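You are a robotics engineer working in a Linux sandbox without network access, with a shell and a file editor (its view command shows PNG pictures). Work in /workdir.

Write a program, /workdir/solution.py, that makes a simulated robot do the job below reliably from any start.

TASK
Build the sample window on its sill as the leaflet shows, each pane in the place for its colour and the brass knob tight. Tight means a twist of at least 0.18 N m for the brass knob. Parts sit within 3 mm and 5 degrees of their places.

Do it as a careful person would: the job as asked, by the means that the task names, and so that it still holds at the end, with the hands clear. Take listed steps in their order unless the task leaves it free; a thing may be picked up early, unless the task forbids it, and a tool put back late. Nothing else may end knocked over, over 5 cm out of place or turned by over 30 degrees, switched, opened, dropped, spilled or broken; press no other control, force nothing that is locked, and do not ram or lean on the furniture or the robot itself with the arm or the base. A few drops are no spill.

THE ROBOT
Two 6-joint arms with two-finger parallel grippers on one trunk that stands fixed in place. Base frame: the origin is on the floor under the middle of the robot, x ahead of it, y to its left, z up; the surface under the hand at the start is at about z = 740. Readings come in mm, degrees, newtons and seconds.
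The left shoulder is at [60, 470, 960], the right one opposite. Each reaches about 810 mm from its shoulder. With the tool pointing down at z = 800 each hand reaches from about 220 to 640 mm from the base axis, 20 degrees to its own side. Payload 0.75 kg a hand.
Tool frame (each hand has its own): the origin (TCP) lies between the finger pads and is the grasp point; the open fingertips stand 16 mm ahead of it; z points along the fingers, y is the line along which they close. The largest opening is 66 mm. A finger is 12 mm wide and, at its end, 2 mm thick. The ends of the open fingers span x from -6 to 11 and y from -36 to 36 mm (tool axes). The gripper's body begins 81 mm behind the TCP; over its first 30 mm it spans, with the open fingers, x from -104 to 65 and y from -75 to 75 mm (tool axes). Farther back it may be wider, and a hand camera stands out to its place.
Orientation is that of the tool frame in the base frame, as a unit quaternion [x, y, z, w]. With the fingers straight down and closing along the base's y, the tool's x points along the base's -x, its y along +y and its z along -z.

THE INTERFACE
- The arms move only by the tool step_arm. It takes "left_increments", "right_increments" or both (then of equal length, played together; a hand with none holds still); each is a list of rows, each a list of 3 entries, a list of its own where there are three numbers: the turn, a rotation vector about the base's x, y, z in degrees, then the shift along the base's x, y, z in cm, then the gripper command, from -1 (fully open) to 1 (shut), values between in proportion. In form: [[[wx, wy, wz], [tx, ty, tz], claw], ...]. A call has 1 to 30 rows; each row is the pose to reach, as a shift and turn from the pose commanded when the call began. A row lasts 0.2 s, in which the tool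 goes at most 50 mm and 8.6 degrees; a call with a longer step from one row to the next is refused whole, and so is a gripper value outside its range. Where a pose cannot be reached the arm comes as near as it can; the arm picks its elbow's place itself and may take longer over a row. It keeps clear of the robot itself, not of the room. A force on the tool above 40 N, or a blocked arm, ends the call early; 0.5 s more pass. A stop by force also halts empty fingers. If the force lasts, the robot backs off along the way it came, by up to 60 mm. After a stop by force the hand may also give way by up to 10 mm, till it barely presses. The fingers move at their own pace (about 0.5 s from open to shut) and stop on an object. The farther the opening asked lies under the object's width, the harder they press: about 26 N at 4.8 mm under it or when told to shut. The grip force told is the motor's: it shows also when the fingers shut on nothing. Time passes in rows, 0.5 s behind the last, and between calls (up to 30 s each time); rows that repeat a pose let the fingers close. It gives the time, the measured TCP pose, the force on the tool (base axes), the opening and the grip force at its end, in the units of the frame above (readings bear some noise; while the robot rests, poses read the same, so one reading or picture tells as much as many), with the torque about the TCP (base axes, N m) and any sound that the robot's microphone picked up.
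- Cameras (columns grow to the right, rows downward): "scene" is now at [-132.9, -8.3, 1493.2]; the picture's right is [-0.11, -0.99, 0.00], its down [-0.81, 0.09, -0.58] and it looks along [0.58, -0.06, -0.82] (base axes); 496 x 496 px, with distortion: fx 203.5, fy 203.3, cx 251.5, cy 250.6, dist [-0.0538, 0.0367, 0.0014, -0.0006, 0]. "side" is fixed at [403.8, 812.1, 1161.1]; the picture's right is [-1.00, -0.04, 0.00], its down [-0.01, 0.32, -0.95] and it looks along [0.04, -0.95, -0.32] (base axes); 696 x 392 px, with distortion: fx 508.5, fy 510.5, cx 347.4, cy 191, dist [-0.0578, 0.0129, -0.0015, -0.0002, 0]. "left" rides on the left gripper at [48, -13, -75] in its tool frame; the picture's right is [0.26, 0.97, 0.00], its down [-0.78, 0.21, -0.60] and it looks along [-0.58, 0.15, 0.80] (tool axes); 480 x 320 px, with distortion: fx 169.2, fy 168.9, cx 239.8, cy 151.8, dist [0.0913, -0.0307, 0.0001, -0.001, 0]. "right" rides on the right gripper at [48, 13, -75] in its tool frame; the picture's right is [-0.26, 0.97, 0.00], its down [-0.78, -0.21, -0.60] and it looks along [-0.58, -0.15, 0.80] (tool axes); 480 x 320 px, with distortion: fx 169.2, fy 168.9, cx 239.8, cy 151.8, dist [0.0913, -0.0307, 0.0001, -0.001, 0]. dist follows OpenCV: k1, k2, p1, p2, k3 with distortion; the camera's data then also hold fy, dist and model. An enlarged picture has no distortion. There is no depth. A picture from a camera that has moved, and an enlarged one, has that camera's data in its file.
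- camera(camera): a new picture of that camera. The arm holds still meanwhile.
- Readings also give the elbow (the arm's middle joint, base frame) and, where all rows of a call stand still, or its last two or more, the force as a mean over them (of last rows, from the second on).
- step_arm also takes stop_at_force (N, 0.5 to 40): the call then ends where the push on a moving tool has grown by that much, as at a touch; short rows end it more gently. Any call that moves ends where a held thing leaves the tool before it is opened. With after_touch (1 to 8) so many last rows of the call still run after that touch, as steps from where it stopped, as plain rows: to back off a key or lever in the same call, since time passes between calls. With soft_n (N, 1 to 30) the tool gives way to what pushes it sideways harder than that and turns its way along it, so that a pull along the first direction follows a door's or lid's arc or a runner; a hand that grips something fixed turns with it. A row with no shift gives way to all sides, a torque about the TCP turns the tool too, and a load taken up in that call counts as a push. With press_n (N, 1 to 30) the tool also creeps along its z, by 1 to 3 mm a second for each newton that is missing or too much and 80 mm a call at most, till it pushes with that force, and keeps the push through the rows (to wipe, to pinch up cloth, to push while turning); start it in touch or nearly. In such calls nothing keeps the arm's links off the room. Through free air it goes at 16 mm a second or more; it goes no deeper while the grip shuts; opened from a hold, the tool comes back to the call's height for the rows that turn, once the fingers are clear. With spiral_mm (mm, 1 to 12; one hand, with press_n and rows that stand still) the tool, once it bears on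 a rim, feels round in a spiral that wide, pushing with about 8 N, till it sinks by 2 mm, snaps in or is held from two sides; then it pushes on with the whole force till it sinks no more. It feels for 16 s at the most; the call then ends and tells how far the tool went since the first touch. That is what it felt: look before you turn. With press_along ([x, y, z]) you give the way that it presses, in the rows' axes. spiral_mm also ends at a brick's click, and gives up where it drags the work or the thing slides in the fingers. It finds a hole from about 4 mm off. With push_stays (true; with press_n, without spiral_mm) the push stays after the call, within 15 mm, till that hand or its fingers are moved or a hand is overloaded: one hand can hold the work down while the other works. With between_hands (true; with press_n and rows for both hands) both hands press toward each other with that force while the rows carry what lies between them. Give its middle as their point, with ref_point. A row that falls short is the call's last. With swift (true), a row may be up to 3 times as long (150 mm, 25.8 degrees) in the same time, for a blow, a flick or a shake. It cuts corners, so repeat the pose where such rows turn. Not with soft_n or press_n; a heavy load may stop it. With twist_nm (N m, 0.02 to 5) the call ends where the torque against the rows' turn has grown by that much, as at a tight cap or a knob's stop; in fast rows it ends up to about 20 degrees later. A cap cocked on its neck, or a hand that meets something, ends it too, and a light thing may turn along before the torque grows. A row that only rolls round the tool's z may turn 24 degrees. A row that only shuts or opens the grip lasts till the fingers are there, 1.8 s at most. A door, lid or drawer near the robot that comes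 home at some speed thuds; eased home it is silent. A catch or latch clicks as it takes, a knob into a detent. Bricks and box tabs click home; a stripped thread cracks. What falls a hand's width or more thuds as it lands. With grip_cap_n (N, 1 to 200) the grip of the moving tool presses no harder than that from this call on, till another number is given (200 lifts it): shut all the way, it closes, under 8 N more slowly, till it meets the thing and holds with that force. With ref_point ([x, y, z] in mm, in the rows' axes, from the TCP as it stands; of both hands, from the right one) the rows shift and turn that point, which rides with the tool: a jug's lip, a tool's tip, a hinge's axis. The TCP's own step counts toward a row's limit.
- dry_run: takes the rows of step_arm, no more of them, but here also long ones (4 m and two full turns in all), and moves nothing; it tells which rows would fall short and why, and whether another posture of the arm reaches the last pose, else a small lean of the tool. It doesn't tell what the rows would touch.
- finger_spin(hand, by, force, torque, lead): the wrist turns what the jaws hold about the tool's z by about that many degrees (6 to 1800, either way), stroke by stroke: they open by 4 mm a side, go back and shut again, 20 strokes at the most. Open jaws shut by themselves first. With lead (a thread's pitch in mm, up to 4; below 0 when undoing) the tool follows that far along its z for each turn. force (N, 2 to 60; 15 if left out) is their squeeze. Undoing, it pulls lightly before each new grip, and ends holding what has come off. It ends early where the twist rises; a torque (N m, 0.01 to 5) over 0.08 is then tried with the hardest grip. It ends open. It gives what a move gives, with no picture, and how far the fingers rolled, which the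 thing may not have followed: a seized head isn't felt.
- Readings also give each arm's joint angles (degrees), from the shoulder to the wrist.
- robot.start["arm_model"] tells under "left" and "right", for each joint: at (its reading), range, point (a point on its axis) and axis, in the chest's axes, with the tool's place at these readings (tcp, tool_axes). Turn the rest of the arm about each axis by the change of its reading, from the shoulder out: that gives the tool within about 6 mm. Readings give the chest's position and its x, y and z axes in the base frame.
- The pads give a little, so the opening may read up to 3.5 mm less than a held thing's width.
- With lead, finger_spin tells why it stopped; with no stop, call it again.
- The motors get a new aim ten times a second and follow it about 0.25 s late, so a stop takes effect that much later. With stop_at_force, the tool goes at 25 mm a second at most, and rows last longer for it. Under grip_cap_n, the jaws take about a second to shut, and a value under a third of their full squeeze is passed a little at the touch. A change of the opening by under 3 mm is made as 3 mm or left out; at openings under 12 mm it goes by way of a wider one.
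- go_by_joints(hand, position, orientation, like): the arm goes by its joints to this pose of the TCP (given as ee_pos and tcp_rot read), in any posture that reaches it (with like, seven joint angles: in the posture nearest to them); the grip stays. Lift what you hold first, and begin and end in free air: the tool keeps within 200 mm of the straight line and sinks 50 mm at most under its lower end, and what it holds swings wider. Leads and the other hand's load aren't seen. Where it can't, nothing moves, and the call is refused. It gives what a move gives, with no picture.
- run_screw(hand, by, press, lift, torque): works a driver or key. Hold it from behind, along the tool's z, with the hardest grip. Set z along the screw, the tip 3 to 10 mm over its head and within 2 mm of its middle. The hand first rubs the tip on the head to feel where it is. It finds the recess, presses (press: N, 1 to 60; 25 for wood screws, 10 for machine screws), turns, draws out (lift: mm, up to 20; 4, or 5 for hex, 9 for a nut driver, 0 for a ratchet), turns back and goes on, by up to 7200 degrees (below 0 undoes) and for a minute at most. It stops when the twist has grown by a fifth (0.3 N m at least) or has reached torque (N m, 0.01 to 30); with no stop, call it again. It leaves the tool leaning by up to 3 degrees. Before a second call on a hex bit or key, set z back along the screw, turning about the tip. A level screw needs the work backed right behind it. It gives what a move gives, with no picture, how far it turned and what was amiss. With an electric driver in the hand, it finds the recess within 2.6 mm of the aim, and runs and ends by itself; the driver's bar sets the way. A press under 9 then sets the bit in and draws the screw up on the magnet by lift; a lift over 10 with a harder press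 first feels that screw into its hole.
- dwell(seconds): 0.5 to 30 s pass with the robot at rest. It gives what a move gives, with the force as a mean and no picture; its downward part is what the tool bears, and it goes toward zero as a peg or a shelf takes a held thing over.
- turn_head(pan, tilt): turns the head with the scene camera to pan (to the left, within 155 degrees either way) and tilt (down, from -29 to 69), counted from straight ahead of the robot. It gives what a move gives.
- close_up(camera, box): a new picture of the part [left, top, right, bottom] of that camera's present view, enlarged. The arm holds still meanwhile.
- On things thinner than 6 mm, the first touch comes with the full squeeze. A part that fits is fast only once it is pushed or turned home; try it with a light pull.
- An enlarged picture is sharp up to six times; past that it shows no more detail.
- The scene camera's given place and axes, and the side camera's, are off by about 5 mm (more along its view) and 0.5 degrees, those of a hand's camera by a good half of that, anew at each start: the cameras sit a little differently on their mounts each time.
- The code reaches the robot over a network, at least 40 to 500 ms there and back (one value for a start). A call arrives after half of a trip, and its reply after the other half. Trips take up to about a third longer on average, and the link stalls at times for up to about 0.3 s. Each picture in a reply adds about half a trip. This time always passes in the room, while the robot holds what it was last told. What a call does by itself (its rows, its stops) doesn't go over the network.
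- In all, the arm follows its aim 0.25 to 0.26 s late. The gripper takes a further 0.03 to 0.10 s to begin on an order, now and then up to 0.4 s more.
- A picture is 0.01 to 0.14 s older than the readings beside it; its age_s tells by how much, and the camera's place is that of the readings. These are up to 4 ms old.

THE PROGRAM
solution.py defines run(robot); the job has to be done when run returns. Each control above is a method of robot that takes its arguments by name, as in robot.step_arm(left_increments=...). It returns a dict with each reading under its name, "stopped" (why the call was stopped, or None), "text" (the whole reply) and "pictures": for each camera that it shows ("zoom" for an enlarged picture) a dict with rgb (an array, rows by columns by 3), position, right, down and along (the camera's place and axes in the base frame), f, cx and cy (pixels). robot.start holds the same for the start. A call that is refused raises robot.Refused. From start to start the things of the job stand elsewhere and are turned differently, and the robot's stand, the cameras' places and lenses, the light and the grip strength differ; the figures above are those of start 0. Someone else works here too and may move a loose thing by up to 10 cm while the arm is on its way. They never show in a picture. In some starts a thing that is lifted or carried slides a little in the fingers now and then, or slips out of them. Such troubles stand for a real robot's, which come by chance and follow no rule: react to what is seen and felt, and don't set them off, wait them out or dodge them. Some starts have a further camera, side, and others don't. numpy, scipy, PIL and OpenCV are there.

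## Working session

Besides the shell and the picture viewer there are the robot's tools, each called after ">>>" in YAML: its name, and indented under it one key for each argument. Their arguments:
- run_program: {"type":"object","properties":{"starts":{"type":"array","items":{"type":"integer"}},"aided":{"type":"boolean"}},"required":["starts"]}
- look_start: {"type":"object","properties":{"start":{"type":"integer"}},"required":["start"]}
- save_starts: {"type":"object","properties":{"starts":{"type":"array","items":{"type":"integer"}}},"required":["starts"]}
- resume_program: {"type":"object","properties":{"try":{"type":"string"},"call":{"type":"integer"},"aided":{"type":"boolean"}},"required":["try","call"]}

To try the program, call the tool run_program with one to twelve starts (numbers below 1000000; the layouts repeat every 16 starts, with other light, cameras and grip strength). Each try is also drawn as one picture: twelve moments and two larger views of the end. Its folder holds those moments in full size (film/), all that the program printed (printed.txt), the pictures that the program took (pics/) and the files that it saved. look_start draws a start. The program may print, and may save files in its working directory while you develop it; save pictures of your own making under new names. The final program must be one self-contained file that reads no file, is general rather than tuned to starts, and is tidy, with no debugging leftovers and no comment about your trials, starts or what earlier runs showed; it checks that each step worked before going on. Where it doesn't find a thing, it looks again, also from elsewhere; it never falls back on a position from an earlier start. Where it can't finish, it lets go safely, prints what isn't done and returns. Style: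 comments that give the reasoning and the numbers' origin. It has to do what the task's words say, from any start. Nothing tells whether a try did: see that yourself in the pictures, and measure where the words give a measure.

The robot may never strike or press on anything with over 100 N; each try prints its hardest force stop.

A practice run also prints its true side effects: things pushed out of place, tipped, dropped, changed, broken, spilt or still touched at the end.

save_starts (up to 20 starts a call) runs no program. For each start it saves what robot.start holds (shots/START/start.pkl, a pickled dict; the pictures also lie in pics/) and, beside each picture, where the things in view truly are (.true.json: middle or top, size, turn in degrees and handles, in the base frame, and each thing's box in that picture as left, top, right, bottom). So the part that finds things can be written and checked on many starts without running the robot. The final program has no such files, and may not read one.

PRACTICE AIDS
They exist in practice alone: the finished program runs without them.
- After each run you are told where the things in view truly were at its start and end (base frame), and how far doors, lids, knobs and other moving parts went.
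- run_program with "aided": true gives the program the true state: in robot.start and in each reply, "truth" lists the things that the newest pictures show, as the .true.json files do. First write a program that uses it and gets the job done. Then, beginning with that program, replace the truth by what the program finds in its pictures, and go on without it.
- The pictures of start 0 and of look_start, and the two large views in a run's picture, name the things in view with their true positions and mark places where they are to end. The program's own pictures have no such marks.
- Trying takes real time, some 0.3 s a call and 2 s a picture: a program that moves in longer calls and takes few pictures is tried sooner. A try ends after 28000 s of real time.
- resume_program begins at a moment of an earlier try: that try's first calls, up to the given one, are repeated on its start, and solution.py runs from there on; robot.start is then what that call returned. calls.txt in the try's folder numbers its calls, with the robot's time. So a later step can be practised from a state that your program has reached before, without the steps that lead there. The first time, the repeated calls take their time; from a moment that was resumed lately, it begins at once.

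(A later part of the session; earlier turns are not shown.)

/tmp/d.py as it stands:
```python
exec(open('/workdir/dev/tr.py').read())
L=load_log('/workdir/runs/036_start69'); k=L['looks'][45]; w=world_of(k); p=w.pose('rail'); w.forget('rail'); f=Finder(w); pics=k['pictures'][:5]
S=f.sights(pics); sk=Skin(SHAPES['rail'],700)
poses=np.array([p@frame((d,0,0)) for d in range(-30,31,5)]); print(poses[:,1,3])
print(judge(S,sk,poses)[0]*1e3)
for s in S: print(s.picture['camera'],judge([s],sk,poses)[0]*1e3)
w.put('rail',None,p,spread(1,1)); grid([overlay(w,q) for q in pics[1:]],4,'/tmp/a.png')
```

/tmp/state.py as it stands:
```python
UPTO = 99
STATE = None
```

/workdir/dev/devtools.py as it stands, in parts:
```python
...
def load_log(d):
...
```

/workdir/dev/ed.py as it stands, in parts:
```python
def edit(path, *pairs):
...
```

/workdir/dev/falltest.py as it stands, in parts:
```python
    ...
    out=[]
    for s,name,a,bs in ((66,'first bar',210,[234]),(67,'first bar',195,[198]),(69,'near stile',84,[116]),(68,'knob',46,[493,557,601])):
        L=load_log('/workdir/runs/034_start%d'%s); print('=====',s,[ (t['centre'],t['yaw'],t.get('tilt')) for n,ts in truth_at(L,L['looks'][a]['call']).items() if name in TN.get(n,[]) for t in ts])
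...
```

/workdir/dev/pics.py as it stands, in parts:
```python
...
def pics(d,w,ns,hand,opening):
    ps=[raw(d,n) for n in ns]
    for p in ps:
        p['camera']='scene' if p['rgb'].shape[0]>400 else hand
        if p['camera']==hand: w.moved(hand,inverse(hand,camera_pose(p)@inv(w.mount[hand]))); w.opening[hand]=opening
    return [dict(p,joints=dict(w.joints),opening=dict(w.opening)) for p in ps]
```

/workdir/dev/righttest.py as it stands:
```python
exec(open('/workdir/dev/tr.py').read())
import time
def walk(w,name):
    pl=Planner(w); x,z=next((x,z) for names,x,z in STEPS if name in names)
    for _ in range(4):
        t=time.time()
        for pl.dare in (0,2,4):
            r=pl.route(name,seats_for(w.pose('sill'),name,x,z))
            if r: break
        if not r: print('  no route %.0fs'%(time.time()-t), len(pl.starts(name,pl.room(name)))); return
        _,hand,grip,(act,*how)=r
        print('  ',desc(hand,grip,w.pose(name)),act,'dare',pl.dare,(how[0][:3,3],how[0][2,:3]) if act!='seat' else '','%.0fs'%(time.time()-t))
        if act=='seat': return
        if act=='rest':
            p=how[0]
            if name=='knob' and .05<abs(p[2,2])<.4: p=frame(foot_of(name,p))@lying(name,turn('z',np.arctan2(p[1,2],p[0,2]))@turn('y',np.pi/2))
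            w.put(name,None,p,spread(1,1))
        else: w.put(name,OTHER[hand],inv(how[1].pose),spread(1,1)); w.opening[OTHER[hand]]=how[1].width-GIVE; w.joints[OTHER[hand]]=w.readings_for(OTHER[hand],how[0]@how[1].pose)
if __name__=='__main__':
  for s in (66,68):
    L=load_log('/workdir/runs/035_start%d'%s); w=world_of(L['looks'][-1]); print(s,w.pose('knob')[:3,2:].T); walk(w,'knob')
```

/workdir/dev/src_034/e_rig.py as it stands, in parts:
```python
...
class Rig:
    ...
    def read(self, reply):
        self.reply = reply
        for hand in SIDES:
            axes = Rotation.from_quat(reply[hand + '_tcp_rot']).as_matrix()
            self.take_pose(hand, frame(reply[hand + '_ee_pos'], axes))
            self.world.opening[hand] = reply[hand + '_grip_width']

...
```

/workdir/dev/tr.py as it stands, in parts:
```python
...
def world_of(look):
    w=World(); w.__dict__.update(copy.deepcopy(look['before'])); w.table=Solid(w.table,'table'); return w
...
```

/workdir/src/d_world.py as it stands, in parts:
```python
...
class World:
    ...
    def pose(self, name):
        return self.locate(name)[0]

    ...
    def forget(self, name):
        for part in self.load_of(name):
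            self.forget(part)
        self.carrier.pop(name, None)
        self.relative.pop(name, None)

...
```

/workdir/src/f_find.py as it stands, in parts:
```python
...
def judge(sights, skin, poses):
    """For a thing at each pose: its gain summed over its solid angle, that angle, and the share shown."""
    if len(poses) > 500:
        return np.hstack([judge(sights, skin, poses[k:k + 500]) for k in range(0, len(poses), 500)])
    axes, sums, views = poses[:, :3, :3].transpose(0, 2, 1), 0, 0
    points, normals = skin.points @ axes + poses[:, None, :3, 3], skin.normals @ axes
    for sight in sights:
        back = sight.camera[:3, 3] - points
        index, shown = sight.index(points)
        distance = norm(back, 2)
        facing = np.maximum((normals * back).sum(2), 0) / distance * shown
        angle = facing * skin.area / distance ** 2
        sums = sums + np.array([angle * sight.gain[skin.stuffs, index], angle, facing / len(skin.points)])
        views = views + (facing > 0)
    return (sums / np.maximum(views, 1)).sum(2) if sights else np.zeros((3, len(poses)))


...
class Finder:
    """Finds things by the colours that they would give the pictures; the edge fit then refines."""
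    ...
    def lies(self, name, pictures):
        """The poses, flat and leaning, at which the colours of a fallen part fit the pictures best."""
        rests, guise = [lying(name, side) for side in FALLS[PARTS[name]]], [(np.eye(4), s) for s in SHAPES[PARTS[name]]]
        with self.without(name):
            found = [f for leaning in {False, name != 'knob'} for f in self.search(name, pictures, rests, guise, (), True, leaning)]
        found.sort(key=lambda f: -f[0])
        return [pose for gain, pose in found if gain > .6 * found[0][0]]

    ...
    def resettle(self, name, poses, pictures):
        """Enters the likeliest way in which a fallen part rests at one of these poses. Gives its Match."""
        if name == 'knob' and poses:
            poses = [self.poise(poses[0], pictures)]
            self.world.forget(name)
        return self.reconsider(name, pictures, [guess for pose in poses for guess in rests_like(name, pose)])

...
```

View /tmp/a.png

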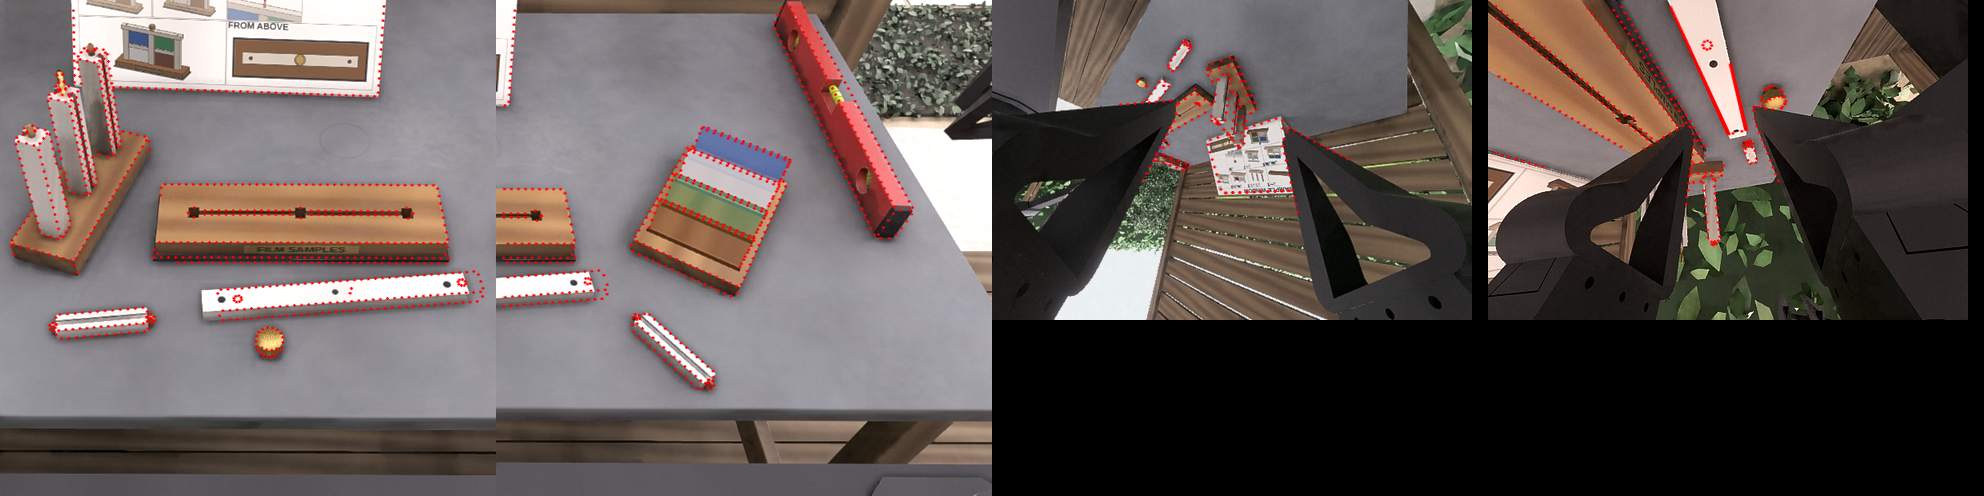

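```bash
cd /workdir; python3 - <<'P'
exec(open('dev/ed.py').read())
edit('f_find.py',("        angle = facing * skin.area / distance ** 2\n","        angle = facing * skin.area / np.maximum(distance, 400) ** 2  # a few points close by must not outweigh the rest\n"))
P
python3 /tmp/d.py; cat > /tmp/e.py <<'P'
exec(open('/workdir/dev/tr.py').read())
L=load_log('/workdir/runs/036_start69'); k=L['looks'][45]; w=world_of(k); w.forget('rail'); f=Finder(w); pics=k['pictures']
poses=f.lies('rail',pics[:5]); print([p[:3,3] for p in poses]); f.resettle('rail',poses,pics); print(w.pose('rail')[:3,2:].T)
P
python3 /tmp/e.py; sed -i "s/,(68,'knob',46,\[493,557,601\]))/)/" dev/falltest.py; python3 dev/falltest.py; python3 dev/righttest.py; cat dev/findtest.py
```

```text
[-142.09 -137.11 -132.13 -127.15 -122.18 -117.2  -112.22 -107.24 -102.26  -97.28  -92.3   -87.32  -82.34]
[68.21 70.76 72.69 75.76 81.09 81.87 87.2  87.29 87.52 89.48 88.1  82.62 80.45]
scene [0. 0. 0. 0. 0. 0. 0. 0. 0. 0. 0. 0. 0.]
scene [35.09 34.13 34.56 35.31 37.78 38.46 40.76 42.15 44.03 44.67 44.1  42.6  42.65]
scene [ 7.28  8.57  9.38 10.26 10.91 11.08 11.18 11.6  12.29 12.53 12.59 12.63 12.39]
left [32.   31.51 33.82 34.64 35.81 36.81 38.19 38.78 37.36 38.77 39.06 37.95 36.64]
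right [106.49 115.03 116.44 120.34 125.85 127.   136.27 134.95 132.76 134.02 134.11 128.22 128.08]
   search rail 5.0 0.29
   search rail 5.0 0.31
[array([420.1 , -95.32, 749.02]), array([420.86, -99.12, 749.49])]
   reconsider rail 6.1(730 0.89) -1.4(830 0.25) 3.9(1067 0.60) -1.6(497 0.27) 6.1(730 0.89) -2.5(812 0.20) 3.9(1069 0.60) -1.6(525 0.31)
[[ -0.01   0.     1.  ]
 [419.96 -94.67 748.85]]
===== 66 [([251.0, 102.0, 748.0], 88.0, 0), ([247.0, -49.0, 748.0], 95.0, 0)]
   search first bar 3.6 0.28
   search first bar 3.7 0.28
2 poses 5s
   reconsider first bar 3.7(141 0.83) 2.3(145 0.66) 3.6(142 0.82) 2.0(144 0.57)
   -> [248.67 102.33 748.32] axes up [-0.    0.01  1.  ] yaw x -93 z -175
   reconsider first bar 3.8(263 0.90) 3.6(263 0.90) 1.2(270 0.48)
   -> [248.67 102.41 748.33] axes up [-0.    0.01  1.  ] yaw x -93 z 179
===== 67 [([326.0, -92.0, 750.0], 97.0, 90), ([365.0, -93.0, 748.0], -94.0, 0)]
   search first bar 4.0 0.33
   search first bar 4.0 0.33
2 poses 5s
   reconsider first bar 3.2(119 0.75) 3.1(134 0.76) 3.0(119 0.74) 3.1(132 0.79)
   -> [325.42 -95.46 748.26] axes up [0.01 0.02 1.  ] yaw x -83 z 171
   reconsider first bar 1.1(450 0.38) 1.0(459 0.35) 3.2(439 0.81)
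   -> [324.26 -95.1  750.36] axes up [-0.  1. -0.] yaw x -84 z -174
===== 69 [([632.0, 177.0, 837.0], -108.0, 0), ([437.0, 188.0, 753.0], 30.0, 90)]
   search near stile 3.9 0.28
   search near stile 4.3 0.28
   search near stile 3.6 0.33
   search near stile 3.4 0.33
3 poses 7s
   reconsider near stile 1.2(143 0.37) 2.1(170 0.60) 2.1(182 0.65) 2.0(114 0.61) 0.9(164 0.41) 0.9(135 0.44) 1.0(185 0.46) 1.1(134 0.49) 3.7(254 0.79) 2.9(176 0.83) 3.4(178 0.87) 3.1(248 0.76)
   -> [435.74 188.94 752.38] axes up [1.   0.01 0.  ] yaw x -142 z 123
   reconsider near stile 3.6(431 0.85) 3.5(431 0.85) 3.0(210 0.84) 2.9(210 0.87) 2.5(369 0.59)
   -> [436.13 189.13 751.76] axes up [1.   0.01 0.  ] yaw x -137 z 123
66 [[  0.    -0.    -1.  ]
 [369.35  61.68 763.22]]
   L w27 at(0,10) tilt 30 az 2 camup rest dare 0 (array([350.  , 180.  , 757.97]), array([-0.98,  0.  , -0.21])) 11s
   L w27 at(0,16) tilt 35 az -150 camup seat dare 0  9s
68 [[   0.01   -0.03   -1.  ]
 [ 225.02 -201.05  763.6 ]]
   R w27 at(0,10) tilt 35 az -176 camup rest dare 0 (array([ 260.  , -180.  ,  757.97]), array([-0.98,  0.  , -0.21])) 13s
   R w27 at(0,16) tilt 40 az 90 camup seat dare 0  11s
exec(open('/workdir/dev/fitsurv.py').read())
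import io,contextlib
for s in map(int,sys.argv[1:]):
    rig,w,ex=rig_for(s); F=Finder(w); pics=ex[1:4]; t=time.time(); whole=dict(ex[1],rgb=cv2.undistort(ex[0]['rgb'],np.array([[ex[0]['f'],0,ex[0]['cx']],[0,ex[0]['fy'],ex[0]['cy']],[0,0,1]]),np.array(ex[0]['dist'])),f=ex[0]['f'],cx=ex[0]['cx'],cy=ex[0]['cy']); F.table([whole]+pics); T=layout_poses(s); buf=io.StringIO()
    with contextlib.redirect_stdout(buf): F.find(sorted(OBSTACLES),[whole]+pics); F.find(('sill','post block','pane block','rail',*BARS,'knob'),pics)
    out=w.absorb(pics); last={}
    for l in buf.getvalue().split('\n'):
        if 'search' in l: last[l[10:15]]=l.split()[-2]
    print(s,'%.0fs'%(time.time()-t),np.r_[w.table.corners.min(0)[:2]-LAY[s%16][0],w.table.corners.max(0)[:2]-LAY[s%16][0]].astype(int),' '.join('%s %s'%kv for kv in last.items()),[l[10:] for l in buf.getvalue().split('\n') if 'groove' in l or 'dropped' in l],'MISSING' if len(w.carrier)<len(PARTS) else '',set(PARTS)-set(w.carrier) or '')
    fix=T['sill']@inv(w.pose('sill')) if 'sill' in w.carrier else np.eye(4)
    for n in w.carrier:
        P=fix@w.pose(n)
        if n in T:
            d=min((gap(T[m]@f,P) for m in (BARS if n in BARS else STILES if n in STILES else [n]) for f in ((np.eye(4),) if n in STILES or n=='sill' or n in LOADS else (np.eye(4),turn('z',np.pi)))),key=lambda d:norm(d/spread(1,1)))
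            if norm(d[:3])>7 or abs(d[5])>4*DEG and n!='knob': print('  OFF',n,d/spread(1,1),out.get(n))
    cv2.imwrite('/tmp/find%d.png'%s,np.hstack([overlay(w,p) for p in pics])[...,::-1])
```

```bash
cd /workdir; ls; ls dev; wc -l src/*.py; cat dev/build.sh dev/mk.sh dev/t_a.py; ls runs | tail -20
```

```text
__pycache__
dev
pics
runs
shots
solution.py
src
start0
arm0.py
bench.py
bfit.py
build.sh
bundle.py
calls.py
devtools.py
drops1.py
ed.py
falltest.py
findtest.py
fitsurv.py
geo.py
kin.py
knob.py
knobbench.py
knobtest.py
layouts.py
lib.py
locktest.py
looks.py
mk.sh
mkbench.py
mont.py
off.py
p.sh
pics.py
plantest.py
resets.py
righttest.py
seatstats.py
shares.py
src_027
src_029
src_032
src_034
surv.py
t_a.py
t_b.py
t_c.py
t_d.py
t_drop.py
t_j.py
t_k.py
t_k2.py
t_k3.py
t_k4.py
t_k5.py
t_k6.py
t_loop.py
t_survey.py
tr.py
v.sh
vis0.py
x0.py
   151 src/a_base.py
   139 src/b_shapes.py
   185 src/c_edges.py
   208 src/d_world.py
   205 src/e_rig.py
   414 src/f_find.py
   506 src/g_plan.py
   611 src/h_job.py
    14 src/z_run.py
  2433 total
#!/bin/bash
# usage: build.sh tail-file...
cd /workdir; cat src/[a-y]_*.py "$@" > solution.py; python3 -m py_compile solution.py && wc -l solution.py
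#!/bin/bash
# usage: mk.sh tail upto [state.pkl]
cd /workdir; python3 - "$2" "$3" > /tmp/state.py <<'P'
import sys,zlib,base64,pickle
print('UPTO =',sys.argv[1])
if sys.argv[2]:
    b=open(sys.argv[2],'rb').read(); print('STATE =',repr(base64.b64encode(zlib.compress(b)).decode())); print('call',pickle.loads(b)['call'],file=sys.stderr)
else: print('STATE = None')
P
dev/build.sh dev/devtools.py dev/layouts.py /tmp/state.py $1

import traceback
def run(robot):
    tap = Tap(robot); TAP[0] = tap
    try:
        if STATE: job = load_state(tap, STATE)
        else:
            job = Job(tap); job.at = 0
        if 'prepare' in globals(): prepare(job)
        for k, (needed, *step) in enumerate(job.steps()):
            if k < job.at: continue
            if k >= UPTO: break
            job.at = k; save_state(job, tap, '%02d' % k)
            try: job.attempt(*step)
            except Setback as e:
                print('GAVE UP', e)
                if needed: break
        save_state(job, tap, 'end')
        if UPTO > 18: job.clear_up(); print('UNDONE', job.undone())
    except Exception: traceback.print_exc(file=__import__('sys').stdout)
    dump(tap); print('\n' * 3000)
030_start62
030_start63
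031_start64
031_start65
031_start72
031_start76
032_start62
033_start62
034_start66
034_start67
034_start68
034_start69
035_start66
035_start67
035_start68
035_start69
036_start66
036_start67
036_start68
036_start69
```

```bash
cd /workdir; cat src/a_base.py src/b_shapes.py; cat dev/findtest.py; ls shots
```

```text
"""Builds the sample window: posts, lower panes, bars, upper panes, head rail, knob.

The parts fit within about half a millimetre, but the arms are soft and lie degrees away from
their readings. So one filter estimates the errors of arms and cameras together with the pose of
every part, from the parts' edges in close-ups, and each move is aimed through that estimate.
Lengths are mm and angles radians unless a name or comment says degrees.
"""
import collections
import contextlib
import functools
import itertools

import cv2
import numpy as np
from scipy import ndimage
from scipy.spatial import ConvexHull
from scipy.spatial.transform import Rotation

# ---------------------------------------------------------------- rigid motions

DEG = np.pi / 180


def norm(v, axis=None):
    return np.linalg.norm(v, axis=axis)


def unit(v):
    return np.asarray(v, float) / norm(v)


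def frame(place=(0, 0, 0), axes=None):
    pose = np.eye(4)
    pose[:3, 3] = place
    if axes is not None:
        pose[:3, :3] = axes
    return pose


def turn(axis, angle):
    pose = np.eye(4)
    i, j = {'x': (1, 2), 'y': (2, 0), 'z': (0, 1)}[axis]
    pose[i, i] = pose[j, j] = np.cos(angle)
    pose[j, i] = np.sin(angle)
    pose[i, j] = -pose[j, i]
    return pose


def turns(axis, *degrees):
    return [turn(axis, angle * DEG) for angle in degrees]


ROUND = turns('z', *range(0, 360, 15))


def inv(pose):
    return frame(-pose[:3, :3].T @ pose[:3, 3], pose[:3, :3].T)


def apply(pose, points):
    return np.asarray(points, float) @ pose[:3, :3].T + pose[:3, 3]


def raised(pose, height):
    return frame((0, 0, height)) @ pose


def backed(pose, distance):
    return pose @ frame((0, 0, -distance))


def nudge(step):
    """The pose for a shift and a rotation vector."""
    return frame(step[:3], cv2.Rodrigues(np.array(step[3:], float))[0])


def gap(a, b):
    """Shift and rotation vector from pose a to pose b, in a's axes."""
    d = inv(a) @ b
    return np.r_[d[:3, 3], Rotation.from_matrix(d[:3, :3]).as_rotvec()]


def adjoint(pose):
    """Maps a small motion in the pose's own axes to the same motion about the base origin."""
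    out = np.zeros((6, 6))
    out[:3, :3] = out[3:, 3:] = pose[:3, :3]
    out[:3, 3:] = np.cross(pose[:3, 3], pose[:3, :3].T).T
    return out


def spread(shift, degrees):
    """Six standard deviations from a shift and an angle, each one number or three."""
    return np.r_[np.ones(3) * shift, np.ones(3) * degrees * DEG]


# ---------------------------------------------------------------- the arms' kinematics

# Link lengths and ranges are those of robot.start["arm_model"], whose third joint is fixed. The
# elbow's and the wrist's ranges end here 7 or 8 degrees before they are straight.
SIDES = {'left': 1, 'right': -1}
OTHER = {'left': 'right', 'right': 'left'}
UPPER_ARM, FOREARM, HAND = (59.55, 0, 300), 300, 199.74
LOWEST = np.radians([-175, -104, 18, -175, 8, -175])
HIGHEST = np.radians([175, 70, 178, 175, 126, 175])
JOINT_AXES = 'zyyzyz'
JOINT_STEPS = [frame(p) for p in ((0, 0, 0), (0, 0, 0), UPPER_ARM, (0, 0, FOREARM), (0, 0, 0), (0, 0, 0))]
TOOL_STEP = frame((0, 0, HAND))


def shoulder(hand):
    return np.array([60, 470 * SIDES[hand], 960.])


def chain(hand, q):
    """The frames behind each of the six joints, then the tool's."""
    pose, frames = frame(shoulder(hand)), []
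    for step, axis, angle in zip(JOINT_STEPS, JOINT_AXES, q):
        pose = pose @ step @ turn(axis, angle)
        frames.append(pose)
    return frames + [pose @ TOOL_STEP]


def forward(hand, q):
    return chain(hand, q)[-1]


def inverse(hand, pose):
    """Joint angles (elbow up, wrist not flipped) for a tool pose or many; NaN where too far."""
    x, y, z = (pose[..., :3, 3] - HAND * pose[..., :3, 2] - shoulder(hand)).T
    upper, skew = norm(UPPER_ARM), np.arctan2(UPPER_ARM[0], UPPER_ARM[2])
    cosine = (x * x + y * y + z * z - upper ** 2 - FOREARM ** 2) / (2 * upper * FOREARM)
    bend, waist = np.arccos(np.where(np.abs(cosine) <= 1, cosine, np.nan)), np.arctan2(y, x)
    slope = np.arctan2(np.hypot(x, y), z) + bend - np.arctan2(FOREARM * np.sin(bend), upper + FOREARM * cosine)
    # The tool's axes along the base's, then along the forearm's, which slopes that far from upright.
    x, y, z = pose[..., 0, :3].T, pose[..., 1, :3].T, pose[..., 2, :3].T
    x, y = np.cos(waist) * x + np.sin(waist) * y, np.cos(waist) * y - np.sin(waist) * x
    x, z = np.cos(slope) * x - np.sin(slope) * z, np.sin(slope) * x + np.cos(slope) * z
    return np.array([waist, slope - bend - skew, bend + skew, np.arctan2(y[2], x[2]),
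                     np.arccos(np.clip(z[2], -1, 1)), np.arctan2(z[1], -z[0])]).T


def joint_room(q):
    """Angle left to the nearest end of a range, the stretched elbow or the straight wrist."""
    return np.nan_to_num(np.minimum(q - LOWEST, HIGHEST - q).min(-1), nan=-1)


def pointing(place, heading, tilt):
    """A tool pose that leans by tilt from straight down toward the heading."""
    return frame(place) @ turn('z', heading) @ turn('y', np.pi - tilt)


# ---------------------------------------------------------------- shapes

TABLE = 740
# Rough colours under even light; only the steps between neighbouring colours are compared.
COLOURS = {'table': (105, 103, 105), 'wood': (160, 110, 68), 'white': (215, 207, 203),
           'dark': (42, 42, 45), 'hole': (70, 45, 28), 'brass': (190, 150, 60), 'bore': (45, 25, 10),
           'robot': (45, 43, 43), 'finger': (40, 38, 38), 'unknown': (120, 115, 105),
           'bronze': (120, 65, 40), 'green': (50, 140, 70), 'frosted': (205, 200, 205),
           'blue': (50, 85, 180), 'red': (180, 48, 50)}
OPACITY = {'bronze': .5, 'green': .5, 'frosted': .75, 'blue': .55}


class Solid:
    """A convex piece of one material, with its face planes and edges."""

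    def __init__(self, corners, stuff):
        self.corners, self.stuff = np.array(corners, float), stuff
        hull = ConvexHull(self.corners)
        _, first = np.unique(np.round(hull.equations, 4) + 0., axis=0, return_index=True)
        self.planes = hull.equations[np.sort(first)]
        on = (np.abs(self.corners @ self.planes[:, :3].T + self.planes[:, 3]) < 1e-3).astype(int)
        self.edges = np.argwhere(np.triu(on @ on.T >= 2, 1))
        low, high = self.corners.min(0), self.corners.max(0)
        self.middle, self.half = (low + high) / 2, (high - low) / 2


def box(xs, ys, zs, stuff):
    return Solid(list(itertools.product(xs, ys, zs)), stuff)


def loft(sections, stuff):
    """A solid through rectangles, each given as (x range, y range, z)."""
    return Solid([(x, y, z) for xs, ys, z in sections for x in xs for y in ys], stuff)


def lathe(x, profile, stuff, sides=16):
    """A round solid about the vertical through x, from (radius, z) pairs."""
    mean = 2 / (1 + np.cos(np.pi / sides))
    return Solid([(x + mean * r * np.cos(a), mean * r * np.sin(a), z)
                  for r, z in profile for a in np.arange(sides) * 2 * np.pi / sides], stuff)


def pm(size, middle=0):
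    return middle - size, middle + size


# The parts' sizes were measured in close-ups. In every part x runs along the window's width,
# y through it and z up; a post's origin is its shoulder, the sill's and the blocks' their top.
PITCH, POST, TENON, GROOVE = 124, 147, 22, 3.15
DOWEL, STUD = 14, 30


def post(core, top):
    return [box(pm(13), (GROOVE, 12), (0, POST), 'white'), box(pm(13), (-12, -GROOVE), (0, POST), 'white'),
            box(core, pm(GROOVE), (0, POST), 'white'), top,
            loft([(pm(6), pm(7.5), 0), (pm(6), pm(7.5), 2 - TENON), (pm(4), pm(5.5), -TENON)], 'wood')]


SHAPES = {
    'sill': [box(pm(170), pm(50), (-30, -27), 'dark'), box(pm(165), pm(45), (-27, 0), 'wood'),
             box(pm(PITCH), pm(GROOVE), (-1, .02), 'hole')]
    + [box(pm(6.5, x), pm(8), (-1, .02), 'hole') for x in (-PITCH, 0, PITCH)],
    'post block': [box(pm(40), pm(105), (-28, 0), 'wood')],
    'pane block': [box(pm(65), pm(100), (-20, 0), 'wood')]
    + [box(pm(58), pm(3, y), (-1, .02), 'hole') for y in (-75, -25, 25, 75)],
    'stile': post((-13, 6), lathe(0, [(4, POST), (4, POST + DOWEL - 2.7), (2.3, POST + DOWEL)], 'wood')),
    'mullion': post(pm(6), lathe(0, [(3, POST), (3, POST + STUD)], 'brass')),
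    'bar': [box(pm(48.3), (3, 10), pm(8), 'white'), box(pm(48.3), (-10, -3), pm(8), 'white'),
            box(pm(48.3), pm(3), pm(4.5), 'white'),
            box((48.3, 55.5), pm(2.5), pm(4.5), 'wood'), box((-55.5, -48.3), pm(2.5), pm(4.5), 'wood')],
    'rail': [box(pm(145), pm(14), pm(9), 'white')] + [box(pm(56, x), pm(GROOVE), (-9.02, -8), 'hole') for x in pm(62)]
    + [lathe(x, [(r, -9.02), (r, 9.02)], 'hole', 8) for x, r in ((-PITCH, 4.45), (0, 3.6), (PITCH, 4.45))],
    'knob': [lathe(0, [(9.8, 0), (9.8, 3.7), (8.6, 4.9)], 'brass'), lathe(0, [(3.3, -.02), (3.3, 1)], 'bore', 8),
             lathe(0, [(7, 6), (13.9, 9.2), (13.9, 20.4), (10.5, 23.2)], 'brass')],
    'level': [box(pm(225), pm(11), (0, 52), 'red')],
    'leaflet': [loft([(pm(210), pm(96), 0), (pm(210), (73, 77), 245)], 'white')],
}
for tint in OPACITY:
    SHAPES[tint] = [loft([(pm(53), pm(2.5), -36), (pm(55.5), pm(2.5), -33.5),
                          (pm(55.5), pm(2.5), 33.5), (pm(53), pm(2.5), 36)], tint)]
TABLE_TOP = box((165, 1000), pm(750), (700, TABLE), 'table')
DECK = box((-300, 157), pm(700), (700, 883), 'robot')

# The gripper in its tool frame, measured in pictures of it; a finger's y counts from its pad.
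FINGER_TIP = [((-4.2, 5.85), (-.3, 1.1), 16), ((-18.5, 14), (3.6, 19.4), -25)]
FINGER_ROOT = [((-20, 15), (3.6, 20), -25), ((-28, 26), (4, 26), -36), ((-26, 22), (5, 27), -48),
               ((-20, 20), (7, 27), -72)]
FINGER_BOXES = [((-6, 7), (0, 3.5), (11, 16)), ((-8.5, 8.5), (0, 6.5), (4, 11)), ((-12, 10.5), (0, 11), (-6, 4)),
                ((-16, 13), (2, 16), (-16, -6)), ((-20, 16), (3, 20), (-26, -16)), ((-24, 20), (4, 23), (-30, -26)),
                ((-27, 24), (4, 25), (-34, -30)), ((-28, 26), (4, 27), (-48, -34)), ((-21, 21), (6, 27), (-72, -48))]
HAND_BODY = [box((-35, 28), pm(76), (-95, -69), 'robot'), box((-40, 25), pm(26), (-135, -95), 'robot'),
             box(pm(35), pm(35), (-225, -135), 'robot'), box((-112, -35), pm(26), (-137, -87), 'robot')]
LENS_BOX = {hand: box((25, 68), pm(16, -15 * side), (-98, -70), 'robot') for hand, side in SIDES.items()}
ARM_LINKS = {1: box((-30, 80), pm(32), (0, 320), 'robot'), 2: box(pm(32), pm(32), (-30, FOREARM), 'robot')}
FINGER_SOLIDS = [loft(FINGER_TIP, 'finger'), loft(FINGER_ROOT, 'robot')]
FINGER_BLOCKS = [box(*b, 'robot') for b in FINGER_BOXES]


def fingers(tool, opening, solids):
    """(pose, solid) of both fingers; the second is the mirror image of the first."""
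    pad = frame((0, opening / 2, 0))
    return [(pose, s) for pose in (tool @ pad, tool @ np.diag([1., -1, 1, 1]) @ pad) for s in solids]


class Boxes:
    """Oriented boxes, for clearance tests."""

    def __init__(self, middle, axes, half):
        self.middle, self.axes, self.half = middle, axes, half

    @classmethod
    def of(cls, pieces):
        pieces = [(pose, s) for pose, s in pieces if s.stuff != 'hole']
        return cls(np.array([apply(pose, s.middle) for pose, s in pieces]).reshape(-1, 3),
                   np.array([pose[:3, :3] for pose, _ in pieces]).reshape(-1, 3, 3),
                   np.array([s.half for _, s in pieces]).reshape(-1, 3))

    def at(self, pose):
        return Boxes(apply(pose, self.middle), pose[:3, :3] @ self.axes, self.half)

    def __add__(self, other):
        return Boxes(*(np.concatenate([getattr(self, k), getattr(other, k)]) for k in ('middle', 'axes', 'half')))

    def clearance(self, other, enough=40):
        """A lower bound of the distance (separating axes), negative if they overlap."""
        offset = other.middle[None] - self.middle[:, None]
        outside = np.abs(np.einsum('abi,bij->abj', offset, other.axes)) - other.half
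        i, j = np.nonzero(norm(np.maximum(outside, 0), 2) - norm(self.half, 1)[:, None] < enough)
        if not len(i):
            return enough
        a, b = self.axes[i].transpose(0, 2, 1), other.axes[j].transpose(0, 2, 1)
        u, v = a[:, :, None], b[:, None]
        across = (u[..., [1, 2, 0]] * v[..., [2, 0, 1]] - u[..., [2, 0, 1]] * v[..., [1, 2, 0]]).reshape(-1, 9, 3)
        ways = np.concatenate([a, b, across / np.maximum(norm(across, 2), 1e-3)[..., None]], 1)
        apart = (np.abs(ways @ offset[i, j][..., None]) - np.abs(ways @ self.axes[i]) @ self.half[i][..., None]
                 - np.abs(ways @ other.axes[j]) @ other.half[j][..., None])
        return min(enough, apart.max(1).min())


exec(open('/workdir/dev/fitsurv.py').read())
import io,contextlib
for s in map(int,sys.argv[1:]):
    rig,w,ex=rig_for(s); F=Finder(w); pics=ex[1:4]; t=time.time(); whole=dict(ex[1],rgb=cv2.undistort(ex[0]['rgb'],np.array([[ex[0]['f'],0,ex[0]['cx']],[0,ex[0]['fy'],ex[0]['cy']],[0,0,1]]),np.array(ex[0]['dist'])),f=ex[0]['f'],cx=ex[0]['cx'],cy=ex[0]['cy']); F.table([whole]+pics); T=layout_poses(s); buf=io.StringIO()
    with contextlib.redirect_stdout(buf): F.find(sorted(OBSTACLES),[whole]+pics); F.find(('sill','post block','pane block','rail',*BARS,'knob'),pics)
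    out=w.absorb(pics); last={}
    for l in buf.getvalue().split('\n'):
        if 'search' in l: last[l[10:15]]=l.split()[-2]
    print(s,'%.0fs'%(time.time()-t),np.r_[w.table.corners.min(0)[:2]-LAY[s%16][0],w.table.corners.max(0)[:2]-LAY[s%16][0]].astype(int),' '.join('%s %s'%kv for kv in last.items()),[l[10:] for l in buf.getvalue().split('\n') if 'groove' in l or 'dropped' in l],'MISSING' if len(w.carrier)<len(PARTS) else '',set(PARTS)-set(w.carrier) or '')
    fix=T['sill']@inv(w.pose('sill')) if 'sill' in w.carrier else np.eye(4)
    for n in w.carrier:
        P=fix@w.pose(n)
        if n in T:
            d=min((gap(T[m]@f,P) for m in (BARS if n in BARS else STILES if n in STILES else [n]) for f in ((np.eye(4),) if n in STILES or n=='sill' or n in LOADS else (np.eye(4),turn('z',np.pi)))),key=lambda d:norm(d/spread(1,1)))
            if norm(d[:3])>7 or abs(d[5])>4*DEG and n!='knob': print('  OFF',n,d/spread(1,1),out.get(n))
    cv2.imwrite('/tmp/find%d.png'%s,np.hstack([overlay(w,p) for p in pics])[...,::-1])
0
1
10
11
12
13
14
15
2
3
4
5
6
7
8
9
```

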